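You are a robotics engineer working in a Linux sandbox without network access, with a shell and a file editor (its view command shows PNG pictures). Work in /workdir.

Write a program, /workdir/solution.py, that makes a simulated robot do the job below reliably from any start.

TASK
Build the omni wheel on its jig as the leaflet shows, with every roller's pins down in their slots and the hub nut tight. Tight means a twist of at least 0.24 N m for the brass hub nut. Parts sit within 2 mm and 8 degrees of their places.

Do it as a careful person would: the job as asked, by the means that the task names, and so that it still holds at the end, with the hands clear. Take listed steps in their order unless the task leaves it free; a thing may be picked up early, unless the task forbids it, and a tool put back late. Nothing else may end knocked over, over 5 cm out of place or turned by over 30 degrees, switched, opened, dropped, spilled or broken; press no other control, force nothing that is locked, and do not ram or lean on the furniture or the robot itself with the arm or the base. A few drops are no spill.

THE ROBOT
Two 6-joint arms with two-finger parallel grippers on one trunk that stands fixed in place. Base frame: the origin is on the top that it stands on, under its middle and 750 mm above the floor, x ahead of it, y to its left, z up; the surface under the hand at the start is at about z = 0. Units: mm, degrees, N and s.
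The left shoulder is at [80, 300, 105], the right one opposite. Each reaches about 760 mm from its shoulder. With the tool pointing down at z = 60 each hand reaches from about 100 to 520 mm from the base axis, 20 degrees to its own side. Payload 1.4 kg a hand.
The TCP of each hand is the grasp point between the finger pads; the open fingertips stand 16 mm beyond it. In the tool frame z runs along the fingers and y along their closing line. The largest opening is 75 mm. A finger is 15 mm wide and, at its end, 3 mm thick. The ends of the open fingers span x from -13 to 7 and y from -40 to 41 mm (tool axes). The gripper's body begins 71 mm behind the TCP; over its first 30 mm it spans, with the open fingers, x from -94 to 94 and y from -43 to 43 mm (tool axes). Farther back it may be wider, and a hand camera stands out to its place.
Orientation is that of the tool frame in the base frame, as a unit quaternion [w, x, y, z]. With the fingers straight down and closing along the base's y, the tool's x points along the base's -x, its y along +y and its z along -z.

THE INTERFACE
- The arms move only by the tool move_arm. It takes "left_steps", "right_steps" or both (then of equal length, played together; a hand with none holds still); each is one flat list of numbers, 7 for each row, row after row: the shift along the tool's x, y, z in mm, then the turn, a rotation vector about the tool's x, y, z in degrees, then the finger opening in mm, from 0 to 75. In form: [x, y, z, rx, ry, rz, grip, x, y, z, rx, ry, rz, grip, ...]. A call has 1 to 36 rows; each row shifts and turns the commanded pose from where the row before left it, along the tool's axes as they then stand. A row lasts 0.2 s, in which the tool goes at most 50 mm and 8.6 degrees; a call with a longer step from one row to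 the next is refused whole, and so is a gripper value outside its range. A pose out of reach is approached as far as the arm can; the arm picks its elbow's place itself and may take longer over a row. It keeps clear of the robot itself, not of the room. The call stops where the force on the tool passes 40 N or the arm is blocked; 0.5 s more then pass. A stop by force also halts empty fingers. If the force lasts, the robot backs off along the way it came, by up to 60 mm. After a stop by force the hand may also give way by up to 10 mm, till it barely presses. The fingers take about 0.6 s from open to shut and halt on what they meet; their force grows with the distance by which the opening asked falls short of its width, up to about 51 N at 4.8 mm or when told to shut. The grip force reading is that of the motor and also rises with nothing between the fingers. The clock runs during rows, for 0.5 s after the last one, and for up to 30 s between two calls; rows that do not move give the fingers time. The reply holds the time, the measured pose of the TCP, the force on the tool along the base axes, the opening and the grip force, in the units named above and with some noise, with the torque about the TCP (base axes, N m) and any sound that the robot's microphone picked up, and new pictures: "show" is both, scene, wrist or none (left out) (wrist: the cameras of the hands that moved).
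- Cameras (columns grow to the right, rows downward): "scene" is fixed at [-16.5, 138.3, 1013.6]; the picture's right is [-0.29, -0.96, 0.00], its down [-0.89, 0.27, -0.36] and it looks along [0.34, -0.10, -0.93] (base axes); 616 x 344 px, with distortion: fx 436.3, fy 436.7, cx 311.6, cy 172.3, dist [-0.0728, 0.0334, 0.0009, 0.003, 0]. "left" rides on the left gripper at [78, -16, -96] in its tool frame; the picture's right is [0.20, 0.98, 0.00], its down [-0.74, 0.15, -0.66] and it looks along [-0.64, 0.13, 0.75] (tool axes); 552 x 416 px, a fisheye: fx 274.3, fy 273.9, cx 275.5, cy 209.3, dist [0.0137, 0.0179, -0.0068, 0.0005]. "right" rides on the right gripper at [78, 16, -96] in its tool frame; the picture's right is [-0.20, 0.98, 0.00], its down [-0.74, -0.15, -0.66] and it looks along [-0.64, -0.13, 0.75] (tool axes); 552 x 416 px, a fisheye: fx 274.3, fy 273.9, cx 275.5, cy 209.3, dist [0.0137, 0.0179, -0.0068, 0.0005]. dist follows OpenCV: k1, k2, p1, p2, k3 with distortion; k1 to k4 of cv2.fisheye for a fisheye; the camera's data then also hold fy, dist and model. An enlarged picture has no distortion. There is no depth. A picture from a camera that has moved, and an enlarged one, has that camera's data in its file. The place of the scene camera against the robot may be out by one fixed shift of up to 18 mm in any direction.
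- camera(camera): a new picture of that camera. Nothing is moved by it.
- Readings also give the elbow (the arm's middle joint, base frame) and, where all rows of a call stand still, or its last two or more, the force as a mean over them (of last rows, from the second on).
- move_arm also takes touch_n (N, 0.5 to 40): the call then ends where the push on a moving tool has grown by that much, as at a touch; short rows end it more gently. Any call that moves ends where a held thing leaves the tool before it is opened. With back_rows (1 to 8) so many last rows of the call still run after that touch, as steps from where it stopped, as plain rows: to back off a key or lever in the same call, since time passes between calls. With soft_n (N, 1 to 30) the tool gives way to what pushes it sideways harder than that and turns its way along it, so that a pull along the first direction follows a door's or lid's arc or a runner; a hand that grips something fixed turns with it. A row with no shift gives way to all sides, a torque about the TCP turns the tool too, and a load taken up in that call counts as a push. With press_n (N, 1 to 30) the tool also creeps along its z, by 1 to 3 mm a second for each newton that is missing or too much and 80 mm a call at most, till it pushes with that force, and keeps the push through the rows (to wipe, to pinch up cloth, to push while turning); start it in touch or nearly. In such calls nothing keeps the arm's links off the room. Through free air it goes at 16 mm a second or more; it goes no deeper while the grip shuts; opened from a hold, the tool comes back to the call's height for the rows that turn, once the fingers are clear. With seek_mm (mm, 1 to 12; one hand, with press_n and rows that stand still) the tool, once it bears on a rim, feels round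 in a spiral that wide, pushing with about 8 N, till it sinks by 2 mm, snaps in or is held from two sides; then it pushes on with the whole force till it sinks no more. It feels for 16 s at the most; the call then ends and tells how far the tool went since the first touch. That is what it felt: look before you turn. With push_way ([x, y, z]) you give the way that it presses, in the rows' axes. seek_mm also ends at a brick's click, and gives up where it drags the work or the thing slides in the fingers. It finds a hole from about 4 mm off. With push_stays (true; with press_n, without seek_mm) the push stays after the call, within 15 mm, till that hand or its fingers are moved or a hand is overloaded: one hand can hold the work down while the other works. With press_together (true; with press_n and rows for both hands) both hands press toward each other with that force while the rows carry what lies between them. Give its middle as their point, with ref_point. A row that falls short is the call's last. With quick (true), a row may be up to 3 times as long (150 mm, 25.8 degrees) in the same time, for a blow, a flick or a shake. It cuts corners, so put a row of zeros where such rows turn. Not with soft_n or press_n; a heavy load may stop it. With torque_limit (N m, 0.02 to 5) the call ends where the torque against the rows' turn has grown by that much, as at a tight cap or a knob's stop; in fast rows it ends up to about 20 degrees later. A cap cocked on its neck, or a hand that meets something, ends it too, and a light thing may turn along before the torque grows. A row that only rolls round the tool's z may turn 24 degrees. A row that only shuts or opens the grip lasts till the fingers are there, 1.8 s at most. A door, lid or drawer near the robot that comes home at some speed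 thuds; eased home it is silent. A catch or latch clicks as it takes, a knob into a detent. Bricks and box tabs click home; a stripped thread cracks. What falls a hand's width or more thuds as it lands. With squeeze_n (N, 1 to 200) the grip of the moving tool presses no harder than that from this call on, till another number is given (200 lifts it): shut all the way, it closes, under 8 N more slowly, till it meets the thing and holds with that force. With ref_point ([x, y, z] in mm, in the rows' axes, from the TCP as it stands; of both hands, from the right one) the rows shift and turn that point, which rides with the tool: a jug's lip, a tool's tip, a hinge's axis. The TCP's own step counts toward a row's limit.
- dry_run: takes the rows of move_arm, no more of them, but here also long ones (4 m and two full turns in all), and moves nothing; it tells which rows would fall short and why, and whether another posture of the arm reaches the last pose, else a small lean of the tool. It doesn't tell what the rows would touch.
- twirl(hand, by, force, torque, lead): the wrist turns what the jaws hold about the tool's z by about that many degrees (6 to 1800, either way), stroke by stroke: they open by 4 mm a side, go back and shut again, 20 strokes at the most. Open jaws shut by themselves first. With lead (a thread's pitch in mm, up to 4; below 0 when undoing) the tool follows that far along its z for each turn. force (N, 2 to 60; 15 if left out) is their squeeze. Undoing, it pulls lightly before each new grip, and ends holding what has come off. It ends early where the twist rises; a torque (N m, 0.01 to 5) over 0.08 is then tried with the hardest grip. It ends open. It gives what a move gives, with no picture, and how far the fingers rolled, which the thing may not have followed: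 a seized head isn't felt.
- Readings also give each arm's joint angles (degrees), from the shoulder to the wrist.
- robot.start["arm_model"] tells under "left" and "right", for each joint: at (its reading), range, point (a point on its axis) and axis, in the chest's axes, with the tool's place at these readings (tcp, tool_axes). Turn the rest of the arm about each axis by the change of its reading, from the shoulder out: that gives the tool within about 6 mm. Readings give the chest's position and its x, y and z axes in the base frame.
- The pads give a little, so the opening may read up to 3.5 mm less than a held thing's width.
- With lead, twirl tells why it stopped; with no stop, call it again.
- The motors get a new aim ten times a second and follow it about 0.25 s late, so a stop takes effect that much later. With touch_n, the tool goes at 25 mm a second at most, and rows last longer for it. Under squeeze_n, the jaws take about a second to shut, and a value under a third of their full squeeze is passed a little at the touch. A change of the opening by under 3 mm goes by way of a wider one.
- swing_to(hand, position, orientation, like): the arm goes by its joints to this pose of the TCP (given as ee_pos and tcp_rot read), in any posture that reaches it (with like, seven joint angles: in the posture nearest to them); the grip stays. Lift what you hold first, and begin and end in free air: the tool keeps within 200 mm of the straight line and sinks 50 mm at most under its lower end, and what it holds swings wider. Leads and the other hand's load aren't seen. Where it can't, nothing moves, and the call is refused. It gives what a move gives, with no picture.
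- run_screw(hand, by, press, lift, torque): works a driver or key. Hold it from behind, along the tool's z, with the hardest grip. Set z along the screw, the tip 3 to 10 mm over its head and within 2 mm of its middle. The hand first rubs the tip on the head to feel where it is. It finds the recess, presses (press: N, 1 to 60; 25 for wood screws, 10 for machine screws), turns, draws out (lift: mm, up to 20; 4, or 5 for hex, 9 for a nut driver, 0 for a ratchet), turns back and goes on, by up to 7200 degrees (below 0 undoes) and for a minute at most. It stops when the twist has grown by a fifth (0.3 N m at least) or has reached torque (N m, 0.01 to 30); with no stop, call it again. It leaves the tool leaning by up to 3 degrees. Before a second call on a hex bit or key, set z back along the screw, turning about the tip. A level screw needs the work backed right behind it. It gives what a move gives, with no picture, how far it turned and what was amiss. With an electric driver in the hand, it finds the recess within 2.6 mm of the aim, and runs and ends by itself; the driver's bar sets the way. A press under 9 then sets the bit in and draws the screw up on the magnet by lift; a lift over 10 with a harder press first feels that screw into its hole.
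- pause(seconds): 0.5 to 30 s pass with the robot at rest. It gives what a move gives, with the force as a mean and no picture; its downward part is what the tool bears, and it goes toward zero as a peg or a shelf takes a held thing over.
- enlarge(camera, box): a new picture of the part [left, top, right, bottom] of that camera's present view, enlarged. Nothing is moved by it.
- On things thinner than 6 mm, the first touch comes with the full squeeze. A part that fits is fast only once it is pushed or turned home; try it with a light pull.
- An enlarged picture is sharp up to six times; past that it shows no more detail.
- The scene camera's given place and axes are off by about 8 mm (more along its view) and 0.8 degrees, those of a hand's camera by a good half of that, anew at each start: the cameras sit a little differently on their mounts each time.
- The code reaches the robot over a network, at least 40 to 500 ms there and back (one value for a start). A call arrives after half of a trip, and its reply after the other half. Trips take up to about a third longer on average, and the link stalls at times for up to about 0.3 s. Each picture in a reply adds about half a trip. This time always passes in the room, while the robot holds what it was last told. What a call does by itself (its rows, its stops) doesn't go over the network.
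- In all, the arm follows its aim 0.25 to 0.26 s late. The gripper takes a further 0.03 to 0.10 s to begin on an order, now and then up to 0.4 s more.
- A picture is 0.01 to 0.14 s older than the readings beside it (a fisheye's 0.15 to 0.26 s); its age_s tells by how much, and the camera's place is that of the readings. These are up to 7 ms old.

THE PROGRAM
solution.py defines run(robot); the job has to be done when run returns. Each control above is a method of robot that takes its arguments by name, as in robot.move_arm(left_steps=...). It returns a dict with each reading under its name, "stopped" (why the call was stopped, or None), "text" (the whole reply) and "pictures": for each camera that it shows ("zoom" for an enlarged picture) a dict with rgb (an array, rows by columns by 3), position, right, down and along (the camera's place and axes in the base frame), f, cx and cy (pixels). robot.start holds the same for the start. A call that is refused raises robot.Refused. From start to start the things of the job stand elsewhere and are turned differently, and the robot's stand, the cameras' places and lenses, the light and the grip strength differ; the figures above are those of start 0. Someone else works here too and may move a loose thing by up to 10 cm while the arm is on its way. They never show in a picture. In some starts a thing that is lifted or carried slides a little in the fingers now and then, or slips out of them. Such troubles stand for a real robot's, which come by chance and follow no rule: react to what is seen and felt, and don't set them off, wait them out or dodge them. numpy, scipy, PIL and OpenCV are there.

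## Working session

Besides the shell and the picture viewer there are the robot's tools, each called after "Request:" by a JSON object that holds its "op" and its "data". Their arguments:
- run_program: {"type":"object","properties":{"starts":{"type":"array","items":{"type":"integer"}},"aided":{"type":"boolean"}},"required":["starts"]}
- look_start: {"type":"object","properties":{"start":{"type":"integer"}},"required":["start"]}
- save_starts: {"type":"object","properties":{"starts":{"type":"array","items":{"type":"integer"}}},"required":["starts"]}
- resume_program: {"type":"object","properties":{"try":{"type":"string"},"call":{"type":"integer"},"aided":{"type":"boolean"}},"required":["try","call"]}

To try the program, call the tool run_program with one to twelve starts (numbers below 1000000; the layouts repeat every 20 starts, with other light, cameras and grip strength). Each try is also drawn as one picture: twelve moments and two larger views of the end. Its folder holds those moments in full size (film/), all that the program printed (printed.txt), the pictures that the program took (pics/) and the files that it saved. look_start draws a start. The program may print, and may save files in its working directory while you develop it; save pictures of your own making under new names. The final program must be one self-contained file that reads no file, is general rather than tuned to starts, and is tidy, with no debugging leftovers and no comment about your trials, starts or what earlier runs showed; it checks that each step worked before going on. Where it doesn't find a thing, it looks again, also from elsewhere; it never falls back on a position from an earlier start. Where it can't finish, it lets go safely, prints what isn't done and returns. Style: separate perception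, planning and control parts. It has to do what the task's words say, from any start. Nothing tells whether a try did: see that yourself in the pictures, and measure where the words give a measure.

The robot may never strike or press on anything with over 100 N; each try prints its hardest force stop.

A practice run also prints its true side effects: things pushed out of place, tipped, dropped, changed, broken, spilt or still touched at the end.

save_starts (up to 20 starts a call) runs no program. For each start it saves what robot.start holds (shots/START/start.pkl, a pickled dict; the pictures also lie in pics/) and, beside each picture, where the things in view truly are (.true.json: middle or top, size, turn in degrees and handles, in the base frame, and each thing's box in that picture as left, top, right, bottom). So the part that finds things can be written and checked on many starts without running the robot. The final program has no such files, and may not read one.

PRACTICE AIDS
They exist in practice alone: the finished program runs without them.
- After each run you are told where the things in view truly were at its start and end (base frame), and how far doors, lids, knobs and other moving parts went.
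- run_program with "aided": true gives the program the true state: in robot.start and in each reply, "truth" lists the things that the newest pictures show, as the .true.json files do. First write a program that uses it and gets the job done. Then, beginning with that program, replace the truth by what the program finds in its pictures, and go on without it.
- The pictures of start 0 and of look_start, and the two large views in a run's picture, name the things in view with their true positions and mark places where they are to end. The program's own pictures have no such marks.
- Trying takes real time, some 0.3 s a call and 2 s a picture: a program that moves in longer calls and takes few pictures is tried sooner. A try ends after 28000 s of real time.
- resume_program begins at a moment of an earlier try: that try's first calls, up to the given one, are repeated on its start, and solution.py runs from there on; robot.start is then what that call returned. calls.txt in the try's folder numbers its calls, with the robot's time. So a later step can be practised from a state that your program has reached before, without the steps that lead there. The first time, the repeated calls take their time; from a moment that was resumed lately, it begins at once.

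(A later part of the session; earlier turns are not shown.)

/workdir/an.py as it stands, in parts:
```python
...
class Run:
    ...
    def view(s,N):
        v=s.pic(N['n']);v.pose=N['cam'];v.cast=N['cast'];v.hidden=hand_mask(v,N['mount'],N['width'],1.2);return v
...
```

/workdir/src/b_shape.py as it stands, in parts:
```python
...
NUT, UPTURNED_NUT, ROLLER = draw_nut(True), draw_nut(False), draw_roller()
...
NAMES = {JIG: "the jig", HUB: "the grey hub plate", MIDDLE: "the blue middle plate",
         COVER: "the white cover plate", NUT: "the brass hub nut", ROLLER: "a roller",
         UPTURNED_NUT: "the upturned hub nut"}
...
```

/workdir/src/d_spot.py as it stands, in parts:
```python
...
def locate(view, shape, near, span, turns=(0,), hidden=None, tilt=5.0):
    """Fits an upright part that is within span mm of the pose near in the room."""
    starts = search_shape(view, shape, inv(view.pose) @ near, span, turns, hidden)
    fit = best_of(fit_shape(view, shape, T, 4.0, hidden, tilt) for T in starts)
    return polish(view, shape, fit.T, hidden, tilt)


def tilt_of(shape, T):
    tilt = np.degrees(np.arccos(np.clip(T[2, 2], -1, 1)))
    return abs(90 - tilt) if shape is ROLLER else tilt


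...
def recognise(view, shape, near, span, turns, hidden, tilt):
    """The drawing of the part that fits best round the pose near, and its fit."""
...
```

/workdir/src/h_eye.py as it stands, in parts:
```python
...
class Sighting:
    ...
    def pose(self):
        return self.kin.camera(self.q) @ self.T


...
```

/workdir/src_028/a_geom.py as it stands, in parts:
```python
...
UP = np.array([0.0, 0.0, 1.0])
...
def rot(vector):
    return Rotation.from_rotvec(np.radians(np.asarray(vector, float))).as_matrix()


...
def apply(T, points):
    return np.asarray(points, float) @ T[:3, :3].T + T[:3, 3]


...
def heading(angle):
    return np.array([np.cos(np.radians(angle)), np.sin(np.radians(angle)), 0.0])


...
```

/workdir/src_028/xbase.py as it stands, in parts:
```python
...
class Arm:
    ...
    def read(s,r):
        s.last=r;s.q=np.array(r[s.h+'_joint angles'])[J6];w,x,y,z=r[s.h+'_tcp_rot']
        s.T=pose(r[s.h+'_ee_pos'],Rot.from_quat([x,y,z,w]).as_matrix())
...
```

```bash
cd /workdir && cat src/i_work.py
```

```text
# =============================================================================
# Control: finding, taking and fitting a part with one hand
# =============================================================================

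# Places to look from, as distance and bearing from the arm's foot toward the other arm.
BETWEEN_ARMS = np.array([290.0, 80.0, 0.0])
LOOKOUTS = [(220, -15), (340, -8), (335, 38), (200, 55), (350, 65), (330, -45), (150, -60)]


class Worker:
    def __init__(self, robot, side, wheel, vacated):
        self.arm = Arm(robot, side)
        self.kin, self.wheel = self.arm.kin, wheel
        self.eye = Eye(self.arm, wheel)
        self.inward = -1 if side == "left" else 1
        self.knows_fingers = False
        self.vacated = vacated

    def lookout(self, radius, angle, yaw=0.0):
        way = self.inward * angle
        return pose(self.arm.chain.foot + radius * heading(way) + TRAVEL * UP, rot([0, 0, way + yaw]) @ DOWN)

    def joints(self, T, near=None):
        q = self.kin.joints(T, near)
        if q is None:
            raise Trouble(f"the {self.arm.side} arm doesn't reach {np.round(T[:3, 3])}")
        return q

    def park(self):
        self.look_from(self.lookout(250, -32))

    def find_own_fingers(self):
        """Learns where the camera sits on the hand from the fingertips before the bare table."""
        arm = self.arm
        for place in ((230, 75), (180, 60), (180, 85), (300, 50), (250, 10), (250, 65, 30)):
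            self.look_from(self.lookout(*place))
            tips, mount = [], self.kin.mount
            for opening in (22, 75):
                arm.set_grip(opening)
                corners = [(x, side * (opening / 2 + 30), 14) for x in (-25, 35) for side in (-1, 1)]
                view = arm.enlarged(apply(arm.tool @ self.kin.mount @ inv(mount), corners))
                rays = {side: find_fingertip(view, mount, side, arm.width) for side in (-1, 1)}
                tips += [(side, arm.width, ray) for side, ray in rays.items() if ray is not None]
                if len(tips) < 2:
                    break
                mount, miss = fit_mount(self.kin.mount, tips)
                dbg(arm.side, 'mount', len(tips), miss, (mount - self.kin.mount)[:3, 3])
            if len(tips) >= 3 and miss < 0.3:
                self.kin.mount, arm.finger_margin, self.knows_fingers = mount, 1.2, True
                return
        raise Trouble(f"the {arm.side} camera doesn't make out the fingertips")

    # --- finding

    def look_over(self, point, yaw=0.0):
        """Brings the camera over a point, or as near as the leaflet and the arm's reach allow."""
        way = point - self.arm.chain.foot
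        T = self.lookout(norm(way[:2]), self.inward * bearing(way), yaw) @ pose([-30, 0, 0])
        self.look_from(T)

    def look_from(self, T):
        foot = self.arm.chain.foot
        way = (T[:3, 3] - foot) * [1, 1, 0]
        near, far = (foot + unit(way) * np.clip(norm(way), 130, reach) for reach in (380, 440))
        far[0] = min(far[0], FRONT - 25)
        q = self.joints(pose(near + 90 * UP, T[:3, :3]))
        self.arm.travel(shifted(self.kin, q, far + TRAVEL * UP))

    def loose(self, shape, T):
        """Whether something seen at T can be a part that lies beside the wheel."""
        if shape.face or self.eye.wheel_seen is None:
            return True
        camera, middle = self.kin.camera(self.arm.q)[:3, 3], self.eye.wheel_seen.pose[:3, 3]
        sight = np.linspace(T[:3, 3], camera, 60) - middle
        return not (norm(sight[sight[:, 2] < 65, :2], axis=1) < JIG.radius + 3).any()

    def find_here(self, shape):
        """The left hand takes the rollers nearest to it, the right hand the farthest."""
        found = [T for T in self.eye.candidates(shape) if self.loose(shape, T)]
        if shape is ROLLER:
            found.sort(key=lambda T: -self.inward * norm(T[:3, 3] - abs(self.arm.chain.foot)))
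        for near in found[:4]:
            seen = self.eye.measure(shape, near, 8, (-4, 0, 4))
            if seen and tilt_of(shape, seen.pose) < 35 and -8 < seen.pose[2, 3] < 36:
                return seen if seen.pose[0, 3] < LEAFLET else self.confirm(shape, seen)
        return None

    def confirm(self, shape, seen):
        """Tells a part from its picture on the leaflet, which shifts when seen from elsewhere."""
        x, y, _ = self.arm.tool[:3, 3]
        way = (seen.pose - self.arm.tool)[:3, 3]
        aside = np.cross(UP, heading(bearing(way))) * 70 * np.sign(self.arm.chain.foot[1] - y + 0.1)
        self.look_from(pose(aside + [x, y, 0], rot([0, 0, bearing(way - aside)]) @ DOWN))
        again = self.eye.measure(shape, seen.pose, 10, (-4, 0, 4))
        return again if again and norm((again.pose - seen.pose)[:3, 3]) < 14 else None

    def find(self, shape, last=None):
        """Looks for a loose part, first near its last place, then from everywhere."""
        self.arm.rise()
        self.arm.grip = 75.0
        places = [self.lookout(*place) for place in LOOKOUTS]
        if last is not None:
            self.look_over(last)
            seen = self.find_here(shape)
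            if seen:
                return seen
            places.sort(key=lambda T: norm(T[:2, 3] - last[:2]))
        for T in places:
            self.look_from(T)
            seen = self.find_here(shape)
            if seen:
                return seen
        raise Missing(f"the {self.arm.side} hand doesn't find {NAMES.get(shape, 'the wheel')}")

    def find_wheel(self):
        eye, shape, near, seen = self.eye, self.wheel.shape, self.wheel.place, None
        if near is not None:
            self.look_over(near[:3, 3])
            seen = eye.measure(shape, near, 35, (-8, -4, 0, 4, 8))
        if seen is None:
            seen = self.find(shape, BETWEEN_ARMS if near is None else near[:3, 3])
            seen = eye.measure(shape, seen.pose, 3, np.arange(0, 360, 60)) or seen
        eye.wheel_seen = seen if eye.practised else self.study(seen)
        self.wheel.place = eye.wheel_seen.pose
        if not self.wheel.parts:
            self.find_peg()

    def study(self, seen):
        """Looks at a part from several sides, which tells the arm's errors."""
        self.eye.learn(seen)
        for yaw in (-65, 0, 65):
            self.look_over(seen.pose[:3, 3], yaw)
            again = self.eye.measure(seen.shape, seen.pose, 20, (-5, 0, 5))
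            if again:
                seen = again
                self.eye.learn(seen)
        self.eye.practised = True
        dbg('state', self.kin.state[:18], self.arm.lag)
        return seen

    def find_peg(self):
        """Turns the wheel's frame to the peg, once two sides agree on its bearing."""
        eye, found = self.eye, []
        for yaw in (-40, 35, 0, -75, 75, 15):
            self.look_over(eye.wheel_seen.pose[:3, 3], yaw)
            eye.watch(12, learn=True)
            angle = eye.peg_bearing()
            if angle is not None:
                gaps = [wrap(other - angle, 60) for other in found]
                found.append(angle)
                if gaps and abs(min(gaps, key=abs)) < 2:
                    turn = angle + min(gaps, key=abs) / 2 - bearing(eye.wheel_seen.pose[:3, 0])
                    eye.wheel_seen.T = eye.wheel_seen.T @ spin(turn)
                    return
        raise Trouble("the jig's peg can't be made out")

    # --- taking

    def take(self, seen, seat):
        """Picks a part up. One that can't be fitted as it is held is set down and taken anew."""
        shape = NUT if seen.shape in NUTS else seen.shape
        for count in range(4):
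            turn_over = seen.shape is UPTURNED_NUT and count > 0
            slants = SLANTS if shape is ROLLER else STEEP_SLANTS if turn_over else FLAT_SLANTS
            self.grasp(seen, seat, slants)
            wheel = self.eye.wheel_seen.pose
            if plan_place(self.kin, seen.shape, self.eye.hold, wheel, seat)[1] is not None:
                return
            seen = self.find(shape, self.set_down(turn_over))
        raise Trouble(f"{NAMES[shape]} can't be taken so that it fits")

    def grasp(self, seen, seat, slants):
        arm, eye, shape, grip = self.arm, self.eye, seen.shape, GRIPS[seen.shape]
        wheel = eye.wheel_seen.pose
        plan = plan_grasp(self.kin, shape, resting(shape, seen.pose), wheel, seat, slants, arm.blocked)
        if plan is None:
            raise Missing(f"the {arm.side} arm doesn't reach {NAMES[shape]}")
        hold, tool = plan
        on_wheel = not beside(wheel, seen.pose)
        opening = grip.opening
        if shape is ROLLER:  # the lower finger of a leaning hand has to clear the bench
            opening = 32 if on_wheel else opening - 32 * abs(tool[2, 1])
        arm.rise()
        arm.grip = opening
        arm.travel(self.joints(tool))

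        def around_it():
            return (abs((inv(tool) @ arm.tool)[:3, 3]) < [1.8, 1.8, 1.3]).all()

        for span, height, good in ((14, 22, lambda: True), (7, 0, around_it)):
            seen = eye.measure(shape, seen.pose, span, (-4, 0, 4))
            if seen is None:
                raise Trouble(f"{NAMES[shape]} isn't where it was")
            if not on_wheel:
                eye.learn(seen)
            tool = tool_for(shape, hold, resting(shape, seen.pose), tool)
            arm.line_to(self.joints(raised(tool, height), arm.q), good)
        eye.hold = inv(arm.tool) @ seen.pose
        eye.hold[1, 3] = 0
        arm.relax()
        arm.set_grip(0, grip.squeeze)
        dbg('gripped', arm.width, arm.reply[arm.side + '_grip_force'], eye.hold[:3, 3])
        if not -4.5 < arm.width - grip.width < 3:
            self.let_go(opening)
            raise Trouble(f"the fingers didn't close on {NAMES[shape]}")
        eye.held = shape
        if not on_wheel:
            self.vacated[shape] = level(shape, seen.pose)
        arm.swing_shoulder(self.kin.lifted(arm.q, 6)[SHOULDER])
        arm.rise()

    def let_go(self, opening, clear=14):
        arm = self.arm
        arm.relax()
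        arm.set_grip(opening)
        self.eye.held = None
        arm.swing_shoulder(self.kin.lifted(arm.q, clear)[SHOULDER])

    def free_places(self, shape):
        """Where that kind of part was last taken from; for the nut, first the emptied tray."""
        plates = [T[:3, 3] for kind, T in self.vacated.items() if kind.face]
        if shape in NUTS and plates:
            yield pose(np.mean(plates, 0))
        if shape in self.vacated:
            yield self.vacated[shape]

    def set_down(self, turn_over=False):
        """Puts the held part on a free place of the bench, and gives that place."""
        arm, shape = self.arm, self.eye.held
        hold = on_edge(self.eye.hold) if turn_over else self.eye.hold
        for place in self.free_places(shape):
            tool = easiest(self.kin, shape, hold, place, LEANS)[1]
            if tool is not None:
                break
        else:
            raise Trouble(f"there is no place to set {NAMES[shape]} down")
        arm.travel(self.joints(tool))
        arm.line_to(self.kin.lifted(self.joints(tool, arm.q), 10))
        arm.swing_shoulder(self.kin.lifted(arm.q, -12 if turn_over else -15)[SHOULDER])
        dbg('set down', (arm.tool @ hold - place)[:3, 3], arm.tool[:3, 2], arm.reply[arm.side + '_wrist_force'])
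        if turn_over:
            self.tip_over()
        else:
            self.let_go(GRIPS[shape].opening)
        return place[:3, 3]

    def tip_over(self):
        """Lets the nut stand on its rim, reaches behind it and draws it over with shut fingers."""
        arm, start = self.arm, self.arm.tool
        onward = heading(bearing((start @ self.eye.hold)[:3, 2]))
        self.let_go(GRIPS[NUT].opening)
        for distance in (-45, 25):
            goal = shifted(self.kin, arm.q, start[:3, 3] + distance * onward + 17 * UP)
            arm.follow(straight(self.kin, arm.q, goal, 6))
            arm.set_grip(0)

    # --- fitting

    def height_over(self, seat):
        return (inv(self.eye.wheel_seen.pose) @ self.arm.tool @ self.eye.hold)[2, 3] - seat[2, 3]

    def line_up(self, seat, tool):
        """Brings the held part over its seat, so well that the shoulder alone can lower it in."""
        arm, eye, kin, shape = self.arm, self.eye, self.kin, self.eye.held
        entry = ENTRIES[shape]

        def lined_up(slack=1.0):
            here, there = arm.tool @ eye.hold, kin.tool(hover) @ eye.hold
            misses = entry_misses(kin, shape, eye.hold, goal, arm.q)
            return (-3 < here[2, 3] - there[2, 3] < 4 and (abs(misses) < slack * entry.tolerance).all()
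                    and norm(turn_between(here[:3, 2], there[:3, 2])) < 1.2 * slack)

        for attempt in range(6):
            goal = eye.wheel_seen.pose @ seat
            tool = tool_for(shape, eye.hold, goal, tool)
            gate = self.joints(raised(tool, entry.gates[0]), arm.q)
            hover = kin.lifted(gate, entry.hover - entry.gates[0], eye.hold[:3, 3])
            if attempt: dbg('line up', entry_misses(kin, shape, eye.hold, goal, arm.q), self.height_over(seat), 'elbow', arm.q[ELBOW])
            if lined_up(1 + 0.3 * attempt):
                return tool
            arm.line_to(hover, lined_up if attempt else lambda: True)
            eye.watch(6 if attempt == 0 else 3, learn=attempt == 0)
        raise Trouble(f"{NAMES[shape]} doesn't line up")

    def lower(self, seat, tool):
        """Lowers the held part into its fit; where it hangs up, slides it there under a light push."""
        arm, eye, shape = self.arm, self.eye, self.eye.held
        caught = ENTRIES[shape].caught
        for beyond in (2, 4, 7, 10, 13, None):
            drop = max(caught - 5 - self.height_over(seat), -6 if beyond != 2 else -40)
            arm.swing_shoulder(self.kin.lifted(arm.q, drop, eye.hold[:3, 3])[SHOULDER], 0.5)
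            eye.watch()
            dbg('LOWERED', NAMES[shape], self.height_over(seat), (inv(eye.wheel_seen.pose @ seat) @ arm.tool @ eye.hold)[:3, 2:].T.ravel() * [57, 57, 0, 1, 1, 1], arm.reply[arm.side + '_wrist_force'])
            if self.height_over(seat) < caught:
                break
            if beyond is None:
                raise Trouble(f"{NAMES[shape]} doesn't go in")
            goal = eye.wheel_seen.pose @ seat
            arm.nudge(wrist_turns(self.kin, shape, eye.hold, goal, arm.q, beyond))
        if shape not in (ROLLER, NUT):
            tool = tool_for(shape, eye.hold, eye.wheel_seen.pose @ seat, tool)
            arm.follow(straight(self.kin, arm.q, self.joints(raised(tool, -4), arm.q), 3.5))
            dbg('down?', self.height_over(seat), arm.reply[arm.side + '_wrist_force'])

    def put_in(self, seat):
        arm, eye, shape = self.arm, self.eye, self.eye.held
        for _ in range(2):
            tool = plan_place(self.kin, shape, eye.hold, eye.wheel_seen.pose, seat)[1]
            if tool is None:
                raise Trouble(f"{NAMES[shape]} can't be fitted as it is held")
            hold = eye.hold
            arm.travel(self.joints(tool))
            eye.watch(10, (-6, -3, 0, 3, 6), learn=True)
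            if norm((eye.hold - hold)[:3, 3]) < 2.5 and norm((eye.hold - hold)[:3, 2]) < 0.07:
                break
        self.lower(seat, self.line_up(seat, tool))

    def tighten(self):
        """Tightens the nut that is on the stud. It is never lifted, as the wheel would come along."""
        arm, turner = self.arm, NutTurner(self.arm, self.eye.wheel_seen.pose[:3, 3])
        if self.eye.held is None:
            arm.grip = GRIPS[NUT].opening + 6
            arm.travel(turner.stroke[0])
            arm.line_to(turner.stroke[0])
        held, self.eye.held, arm.fixed = self.eye.held, None, True
        try:
            if held:
                turner.runs_freely()
            turner.tighten()
            self.wheel.tight = True
        finally:
            self.let_go(GRIPS[NUT].opening)
            arm.fixed = False

    def on_stud(self, seen):
        x, y, z = (seen.pose - self.eye.wheel_seen.pose)[:3, 3]
        return seen.shape is NUT and np.hypot(x, y) < 6 and NUT_SEAT - 4 < z < STUD_TOP

    def sits(self, shape, seat, seen):
        """Whether a part that was seen on the wheel is home."""
        if seen is None or (shape is NUT and not self.wheel.tight):
            return False
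        goal = self.eye.wheel_seen.pose @ seat
        dbg('PLACED', NAMES[shape], (inv(goal) @ seen.pose)[:3, 3], norm(np.cross(seen.pose[:3, 2], goal[:3, 2])) * 57)
        miss, tilt = (seen.pose - goal)[:3, 3], norm(np.cross(seen.pose[:3, 2], goal[:3, 2]))
        aside = 5 if shape.face else 2  # a plate is centred by its bore better than it is seen
        return norm(miss[:2]) < aside and -3 < miss[2] < 2.2 and tilt < np.radians(4)

    def inspect(self, shape, seat):
        self.look_over(self.eye.wheel_seen.pose[:3, 3])
        return self.eye.on_wheel(shape, seat)

    def install(self, seat):
        shape = self.eye.held
        try:
            self.put_in(seat)
        except Trouble as trouble:
            dbg('AGAIN', trouble)
            if not self.eye.holding():
                raise
            self.put_in(seat)
        self.finish(shape, seat)

    def finish(self, shape, seat):
        """Tightens the nut or lets the part go, and looks whether it is home."""
        if shape is NUT:
            self.tighten()
        else:
            self.let_go(24 if shape is ROLLER else GRIPS[shape].opening)
        if shape is ROLLER and self.sits(shape, seat, self.eye.on_wheel(shape, seat)):
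            return
        if not self.sits(shape, seat, self.inspect(shape, seat)):
            raise Trouble(f"{NAMES[shape]} isn't home")


class Wheel:
    """What has been built so far, and where it was last seen."""

    def __init__(self):
        self.parts, self.rollers, self.shape, self.place = [], [], JIG, None
        self.tight = False

    def add(self, shape, slot):
        if shape is ROLLER:
            self.rollers.append(slot)
        else:
            self.parts.append(shape)
        self.shape = draw_wheel(self.parts, self.rollers)
```

```bash
cd /workdir && cat src/j_job.py src/z_dev.py src/x11.py; cat ed.py brief.sh seg.sh
```

```text
# =============================================================================
# The job
# =============================================================================


class Job:
    TRIES = 8

    def __init__(self, robot):
        self.robot, self.wheel = robot, Wheel()
        self.vacated = {}  # where each kind of part was last taken from the bench
        self.left, self.right = (Worker(robot, side, self.wheel, self.vacated)
                                 for side in ("left", "right"))
        self.active = None
        self.last_places = {ROLLER: np.array([310.0, -170.0, 0.0])}

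    def other(self, worker):
        return self.right if worker is self.left else self.left

    def call(self, worker):
        """Gives the bench to one hand, with nothing in the fingers."""
        if self.active and self.active.eye.holding():
            shape = self.active.eye.held
            self.last_places[shape] = self.active.set_down()
        if self.active is not worker:
            self.other(worker).park()
            self.active = worker
        if not worker.knows_fingers:
            worker.find_own_fingers()

    def attempt(self, worker, shape, seat, after_trouble):
        self.call(worker)
        if shape is HUB and not worker.eye.practised:
            self.last_places[HUB] = worker.study(worker.find(HUB)).pose[:3, 3]
        if worker.eye.wheel_seen is None:
            worker.find_wheel()
        seen = None
        if after_trouble and shape in self.vacated:
            seen = worker.inspect(shape, seat)
            if worker.sits(shape, seat, seen):
                return
            if shape is NUT and seen and worker.on_stud(seen):
                worker.finish(shape, seat)
                return
        if seen is None:
            if after_trouble:
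                worker.find_wheel()
            seen = worker.find(shape, self.last_places.get(shape))
            self.last_places[shape] = seen.pose[:3, 3]
        worker.take(seen, seat)
        worker.install(seat)

    def fit(self, worker, shape, slot=None):
        seat = roller_seat(*slot) if shape is ROLLER else pose([0, 0, SEATS[shape]])
        for count in range(self.TRIES):
            try:
                self.attempt(worker, shape, seat, count > 0)
            except (Trouble, self.robot.Refused) as trouble:
                dbg('TROUBLE')
                print(f"trying again: {trouble}")
                if isinstance(trouble, Missing) and self.wheel.parts or slot and count % 3 == 2:
                    worker = self.other(worker)
            else:
                self.wheel.add(shape, slot)
                return
        raise Trouble(f"gave up on {NAMES[shape]}")

    def fit_rollers(self, layer):
        """The right hand, on the rollers' side, fills all slots but those that it reaches badly."""
        def for_left(slot):
            left, right = (roller_strain(worker.kin, self.wheel.place, roller_seat(*slot))
                           for worker in (self.left, self.right))
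            return right > left + 14

        slots = {(layer, k): for_left((layer, k)) for k in range(6)}
        for slot in sorted(slots, key=slots.get, reverse=True):
            self.fit(self.left if slots[slot] else self.right, ROLLER, slot)

    def build(self):
        self.fit(self.left, HUB)
        self.fit_rollers(0)
        self.fit(self.left, MIDDLE)
        self.fit_rollers(1)
        self.fit(self.left, COVER)
        self.fit(self.left, NUT)

    def undone(self):
        left = [NAMES[part] for part in SEATS if part not in self.wheel.parts]
        missing = 12 - len(self.wheel.rollers)
        return left + [f"{missing} of the rollers"] * bool(missing)

    def clear_hands(self):
        for worker in (self.left, self.right):
            try:
                if worker.eye.holding():
                    worker.set_down()
                if worker is self.active:
                    worker.park()
            except (Trouble, self.robot.Refused) as trouble:
                print(f"the {worker.arm.side} hand isn't clear: {trouble}")


def run(robot):
    job = Job(robot)
    try:
        job.build()
        print("The wheel is built and its nut is tight.")
    except Trouble as trouble:
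        print(f"Stopped: {trouble}. Not done: {', '.join(job.undone())}.")
    finally:
        job.clear_hands()


# ---- dev harness
import pickle as _pk, traceback as _tb
np.set_printoptions(precision=2, suppress=True, linewidth=170)
_run = run
class _Rec:
    def __init__(s, r): s._r = r; s.log = []; s.start = r.start; s.Refused = r.Refused; s.n = 0; s.t = 0; s.truth = r.start.get('truth')
    def __getattr__(s, name):
        def f(**k):
            try: r = getattr(s._r, name)(**k)
            except s.Refused as e: s.log.append((name, k, str(e))); raise
            c = dict(r); c['pictures'] = {n: {a: b for a, b in p.items() if a != 'rgb'} for n, p in r['pictures'].items()}
            s.log.append((name, k, c)); s.t = r.get('t', s.t)
            if r['pictures']: s.n += 1; s.truth = r.get('truth')
            extra = [l for l in r['text'].split('\n') if not l.startswith(('t:', 'left', 'right', 'chest', 'taken')) and 'times;' not in l]
            if extra: print('   !!', len(s.log), name, extra)
            return r
        return f
def dbg(*a): print(f'[c{len(_R.log)} p{_R.n} t{_R.t:.0f}]', *[round(float(x), 2) if isinstance(x, (float, np.floating)) else x for x in a])
_N = []
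def note(kind, arm, eye, **k):
    _N.append(dict(k, kind=kind, call=len(_R.log), n=_R.n, side=arm.side, q=arm.q, width=arm.width, mount=arm.kin.mount, cam=arm.kin.camera(arm.q), cast=arm.cast, state=arm.kin.state[:18].copy(),
        held=NAMES.get(eye.held), hold=eye.hold, parts=[NAMES[p] for p in eye.wheel.parts], rollers=list(eye.wheel.rollers), wheel=eye.wheel_seen and eye.wheel_seen.pose))
def run(robot):
    global _R
    _R = _Rec(robot)
    try: _run(_R)
    except Exception: print(_tb.format_exc())
    finally:
        if 'replay' not in robot.start: _pk.dump(({k: v for k, v in robot.start.items() if k != 'pictures'}, _R.log, _N), open('rec.pkl', 'wb'))
        print(' ' * 3000)
# dev: few rollers; lets parts fall on the way, to try the recovery
Job.TRIES=5
_fit=Job.fit;_put=Worker.put_in;_armed=[False];_rng=[None]
def _f(s,w,shape,slot=None):
    if slot and (slot[1]%3 or slot[0]): return
    if _rng[0] is None: _rng[0]=np.random.default_rng(int(abs(sum(s.robot.start['left_ee_pos']))*10))
    _armed[0]=True
    _fit(s,w,shape,slot)
def _p(w,seat):
    if _armed[0]:
        _armed[0]=False;arm=w.arm
        tool=plan_place(w.kin,w.eye.held,w.eye.hold,w.eye.wheel_seen.pose,seat)[1]
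        path=crossing(w.kin,arm.q,overhead(w.kin,w.joints(tool)));n=int(_rng[0].uniform(0,.8)*len(path))
        arm.follow(path[:n+1]);arm.set_grip(75);dbg('!! DROPPED',NAMES[w.eye.held],arm.tool[:3,3]);arm.set_grip(0);arm.picture()
        raise Trouble('dropped')
    _put(w,seat)
Job.fit=_f;Worker.put_in=_p
def sub(f,*pairs):
    import glob
    f=glob.glob(f'/workdir/src/{f}*.py')[0];s=open(f).read()
    for a,b in zip(pairs[::2],pairs[1::2]):
        if isinstance(a,tuple):
            assert s.count(a[0])==1,(a[0],s.count(a[0]));i=s.index(a[0]);j=s.index(a[1],i+1) if a[1] else len(s);s=s[:i]+b+s[j:]
        else:
            assert s.count(a)==1,(a,s.count(a));s=s.replace(a,b)
    open(f,'w').write(s)
#!/bin/sh
# one line per trouble, and a count of what was placed
cd /workdir; date
for d in $(ls -d runs/${1}); do echo "== $d placed: $(grep -c PLACED $d/printed.txt) lowered: $(grep -c LOWERED $d/printed.txt)"
grep 'AGAIN\|TROUBLE\|^trying\|^Stopped\|^The wheel\|^the \|!!\|Error\|File ' $d/printed.txt | awk '/TROUBLE/{sub(/ TROUBLE/,"");printf "%s ",$0;next}{sub(/^trying again: /,"");print}' | cut -c1-170; done
#!/bin/sh
# seg.sh run from to [exclude]
cd /workdir; d=$(ls -d runs/$1 | tail -1)
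awk -v a=$2 -v b=$3 'match($0,/^\[c[0-9]+/){c=substr($0,3,RLENGTH-2)+0} c>=a&&c<=b' $d/printed.txt | grep -v "${4:-settle}" | sed 's/  */ /g; s/\[ /[/g; s/ \]/]/g; s/ t[0-9]*\]/]/; s/a roller/R/; s/\([0-9]\.[0-9]\)[0-9]\([] ]\)/\1\2/g' | cut -c1-170 | grep -v '^ *$'
```

```bash
cd /workdir && cat t13.py; echo ------; cat t14.py; echo -----; cat an.py; ls runs | tail -30; df -h /workdir | tail -1
```

```text
from an import *
import time
for run,ns in (('032*t39',(124,128,130,131)),('028*t9',(172,174,178,179,189,192,193))):
    r=Run(run)
    for N in r.notes:
        if 'nut' in N.get('shape','') and N['n'] in ns:
            v=r.view(N);t=time.time();S,f=recognise(v,NUT,level(NUT,N['near']),8,(-4,0,4),None,.3);T=v.pose@f.T
            print(run,N['n'],NAMES[S],round(float(f.support),2),int(f.score),T[:3,3].round(),round(tilt_of(S,T)),round(time.time()-t,1))
------
from an import *
r=Run('031*t39');k,N=kin_of(r,'left');seat=pose([0,0,NUT_SEAT])
for p in ([160,109],[168,156],[181,69],[233,100],[292,58],[360,71],[359,46],[436,47],[420,20]):
    W=spin(10,[*p,0]);o=[]
    for s in (0,12,18):
        T=plan_place(k,NUT,hold_of(NUT,s),W,seat)[1];q=k.joints(raised(T,8));o.append((s,6*len(plan_turn(k,q,W[:3,3],6))))
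    print(p,o)
-----
from cad import *
import sys,os
for f in sorted(glob.glob('src/[d-w]_*.py')): exec(open(f).read())
dbg=lambda *a:print(*[round(float(x),2) if isinstance(x,(float,np.floating)) else x for x in a]);note=lambda *a,**k:0
BY={v:k for k,v in NAMES.items()}
class Run:
    def __init__(s,d):
        s.d=sorted(glob.glob(f'runs/{d}'))[-1];s.start,s.log,s.notes=ld(s.d+'/rec.pkl');s.files=[f for f in sorted(glob.glob(s.d+'/pics/*.png'),key=lambda f:int(f.split('/')[-1].split('_')[0])) if '/000_' not in f]
    def pic(s,n):
        f=s.files[n-1];p=dict([list(c['pictures'].values())[0] for _,_,c in s.log if isinstance(c,dict) and c['pictures']][n-1]);p['rgb']=cv2.imread(f)[...,::-1];return View(p)
    def view(s,N):
        v=s.pic(N['n']);v.pose=N['cam'];v.cast=N['cast'];v.hidden=hand_mask(v,N['mount'],N['width'],1.2);return v
    def shape(s,N): return BY.get(N['shape']) or draw_wheel([BY[p] for p in N['parts']],N['rollers'])
    def screen(s,N,v): return v.silhouette(BY[N['held']],inv(N['mount'])@N['hold'],1+v.f[0]/150) if N['held'] and N['kind']!='held' else None
    def draw(s,n,k=1):
        v=s.pic(n);im=cv2.resize(v.rgb,None,fx=k,fy=k,interpolation=cv2.INTER_CUBIC)
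        for N in s.notes:
            if N['n']==n and 'shape' in N:
                v=s.view(N);overlay(v,s.shape(N),N['T'],s.screen(N,v),im,k,(0,255,255) if N['kind']=='held' else (0,255,0))
        cv2.putText(im,str(n),(3,18),0,.6,(255,255,0),2);return im
if __name__=='__main__':
    r=Run(sys.argv[1]);ns=sys.argv[2:]
    ims=[r.pic(int(n[1:])).rgb if n[0]=='r' else r.draw(int(n)) for n in ns]
    mont(ims,min(len(ims),3 if len(ims)<10 else 4),'v/a.png',1 if len(ims)<7 else .75)
def kin_of(r,side,call=10**9):
    N=[N for N in r.notes if N['side']==side and N['call']<=call][-1]
    k=Kinematics(Chain(r.start['arm_model'][side],np.array(r.start['chest position'])),N['mount']);k.state=N['state'].copy();return k,N
027_start12
028_start1
028_start10
028_start12
028_start14
028_start2
028_start3
028_start7
028_start9
029_start0
029_start6
029_start9
030_start0
030_start18
031_start20
031_start24
031_start25
031_start26
031_start28
031_start29
031_start31
031_start33
031_start36
031_start37
031_start38
031_start39
032_start11
032_start13
032_start39
032_start5
/dev/vda        252G  4.4G   77G   6% /
```

```bash
cd /workdir && cat > t15.py <<'E'
from an import *
import time
rng=np.random.default_rng(0)
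for run in ('031*t20','031*t24','031*t26','031*t28'):
    r=Run(run)
    N=[N for N in r.notes if 'nut' in N.get('shape','') and N['kind']=='see'][0]
    for a in (12,25):
        v=r.view(N);T=v.pose@N['T'];c=apply(T,[0,0,7]);X=pose(c,rot(a*heading(rng.uniform(0,360))))@pose(-c)
        v.pose=X@v.pose;t=time.time();near=pose(c-7*UP)
        f0=locate(v,NUT,near,8,(-4,0,4),None,.3);f1=locate(v,NUT,near,8,(-4,0,4),None,10)
        S,f=recognise(v,NUT,near,8,(-4,0,4),None,.3)
        print(run,a,[(round(float(g.support),2),int(g.score),round(tilt_of(NUT,v.pose@g.T))) for g in (f0,f1,f)],NAMES[S],round(time.time()-t,1))
E
python3 t15.py
```

```text
031*t20 12 [(0.38, 113, 0), (0.95, 358, 12), (0.95, 359, 12)] the brass hub nut 8.0
031*t20 25 [(0.33, 103, 0), (0.46, 148, 17), (0.95, 358, 25)] the brass hub nut 6.5
031*t24 12 [(0.45, 122, 0), (0.99, 359, 12), (0.99, 361, 12)] the brass hub nut 8.2
031*t24 25 [(0.46, 106, 0), (0.99, 359, 25), (0.99, 360, 25)] the brass hub nut 8.1
031*t26 12 [(0.53, 136, 0), (0.92, 321, 12), (0.92, 323, 12)] the brass hub nut 9.1
031*t26 25 [(0.35, 95, 0), (0.42, 99, 3), (0.91, 321, 25)] the brass hub nut 6.6
031*t28 12 [(0.49, 112, 0), (0.93, 328, 12), (0.93, 330, 12)] the brass hub nut 6.9
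031*t28 25 [(0.4, 80, 0), (0.42, 92, 5), (0.93, 330, 25)] the brass hub nut 6.9
```

```bash
cd /workdir && cp -r src src_032 && cat > mkfinal.py <<'E'
import re,ast,collections
order='a_geom b_shape c_view d_find d_spot h_eye e_kin f_plan g_arm h_nut i_work j_job'.split()
parts=[]
for n in order:
    L=[l for l in open(f'src/{n}.py').read().split('\n') if not re.search(r'\b(dbg|note)\(',l)]
    parts.append('\n'.join(L).strip('\n'))
s='\n\n\n'.join(parts)+'\n'
s=s.replace('except Trouble as again:','except Trouble:')
open('final.py','w').write(s)
for i,l in enumerate(s.split('\n'),1):
    if len(l)>100 or l!=l.rstrip(): print('LONG',i,l.strip())
t=ast.parse(s);words=collections.Counter(re.findall(r'\w+',re.sub(r'#.*|"""[\s\S]*?"""','',s)))
for n in ast.walk(t):
    name=n.name if isinstance(n,(ast.FunctionDef,ast.ClassDef)) else n.id if isinstance(n,ast.Name) else n.attr if isinstance(n,ast.Attribute) and isinstance(n.ctx,ast.Store) else n.arg if isinstance(n,ast.arg) else None
    if name and words[name]==1 and name not in dir(__builtins__): print('ONCE',name)
for f in ast.walk(t):
    if isinstance(f,ast.FunctionDef):
        st={n.id for n in ast.walk(f) if isinstance(n,ast.Name) and isinstance(n.ctx,ast.Store)}|{a.arg for a in f.args.args}
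        ld={n.id for n in ast.walk(f) if isinstance(n,ast.Name) and isinstance(n.ctx,ast.Load)}
        if st-ld-{'_','self'}: print('UNUSED',f.name,st-ld-{'_','self'})
print(len(s.split('\n')),'lines')
E
python3 mkfinal.py
```

```text
LONG 684 mask = cv2.morphologyEx(np.uint8(colours(top, view.cast)[shape] & shown), cv2.MORPH_OPEN, np.ones((4, 4)))
LONG 692 found.append(lying(middle, bearing(np.linalg.eigh(np.cov(points[:, :2].T))[1][:, 1])))
LONG 717 """The final fit. The nut's many like edges can hold it a little off, so it is tried nearby too."""
LONG 797 for z in (shape.bottom - margin * (shape is ROLLER), top + margin * (shape is ROLLER))])
LONG 846 fit = best_of(polish(view, self.held, T) for T in (last, fit_shape(view, self.held, last).T))
LONG 849 near = self.arm.tool @ pose([0, 0, 10], rot([0, slant, 0])) @ pose([0, 0, -10]) @ self.hold
LONG 916 fit = max((fit_shape(view, PEG, T, 0.7, hidden, 0.05) for T in starts), key=lambda f: f.support)
LONG 946 for point, axis, R in zip(self.points, self.axes, rot(self.axes * (q - self.home)[:, None])):
LONG 1021 """Takes in a level part, seen at that pose in the camera; floor bounds its foot's height."""
LONG 1054 [(-94, 50, -71), (17, 46, -62), (92, 30, -88), (-100, 45, -120), (-100, 45, -200)]])
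LONG 1064 GRIPS = {HUB: Grip(20, 52, 40, 24), MIDDLE: Grip(2 * BOSS, 66, 40, 16), COVER: Grip(2 * BOSS, 68, 30, 6.5),
LONG 1065 NUT: Grip(35, 52, 35, 3), UPTURNED_NUT: Grip(35, 52, 35, 3), ROLLER: Grip(2 * ROLLER_RADIUS, 44, 24, -4.0)}
LONG 1111 overhang = max(0, (body[:, 0] - 0.36 * body[:, 2])[body[:, 1] < 390].max(initial=0) - 450) / 3
LONG 1140 levels = finger_levels(width + 2 * margin, side)[:5, 1::2] + [[-margin, 0, 0], [margin, 0, 0]]
LONG 1271 low, high = np.minimum(q, kin.chain.low + [5, 5, 11, 5, 5, 5]), np.maximum(q, kin.chain.high - 4)
LONG 1420 """Sets the aim outright, close to where the arm is, so that steps can be reckoned from it."""
LONG 1429 self._read(self.robot.move_arm(**{self.side + "_steps": np.ravel(rows).tolist()}, **options))
LONG 1521 self.play([np.r_[self.aim[:PITCH], wrist] for wrist in np.linspace(start, start + turns, 6)])
LONG 1561 SEATED, ENOUGH, PLENTY = 0.06, 0.31, 0.40  # twist in N m, beyond what the joints' friction shows
LONG 1644 return pose(self.arm.chain.foot + radius * heading(way) + TRAVEL * UP, rot([0, 0, way + yaw]) @ DOWN)
LONG 1663 corners = [(x, side * (opening / 2 + 30), 14) for x in (-25, 35) for side in (-1, 1)]
LONG 1796 plan = plan_grasp(self.kin, shape, resting(shape, seen.pose), wheel, seat, slants, arm.blocked)
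LONG 1889 return (-3 < here[2, 3] - there[2, 3] < 4 and (abs(misses) < slack * entry.tolerance).all()
LONG 1904 """Lowers the held part into its fit; where it hangs up, slides it there under a light push."""
LONG 1935 """Tightens the nut that is on the stud. It is never lifted, as the wheel would come along."""
ONCE SWAY
2115 lines
```

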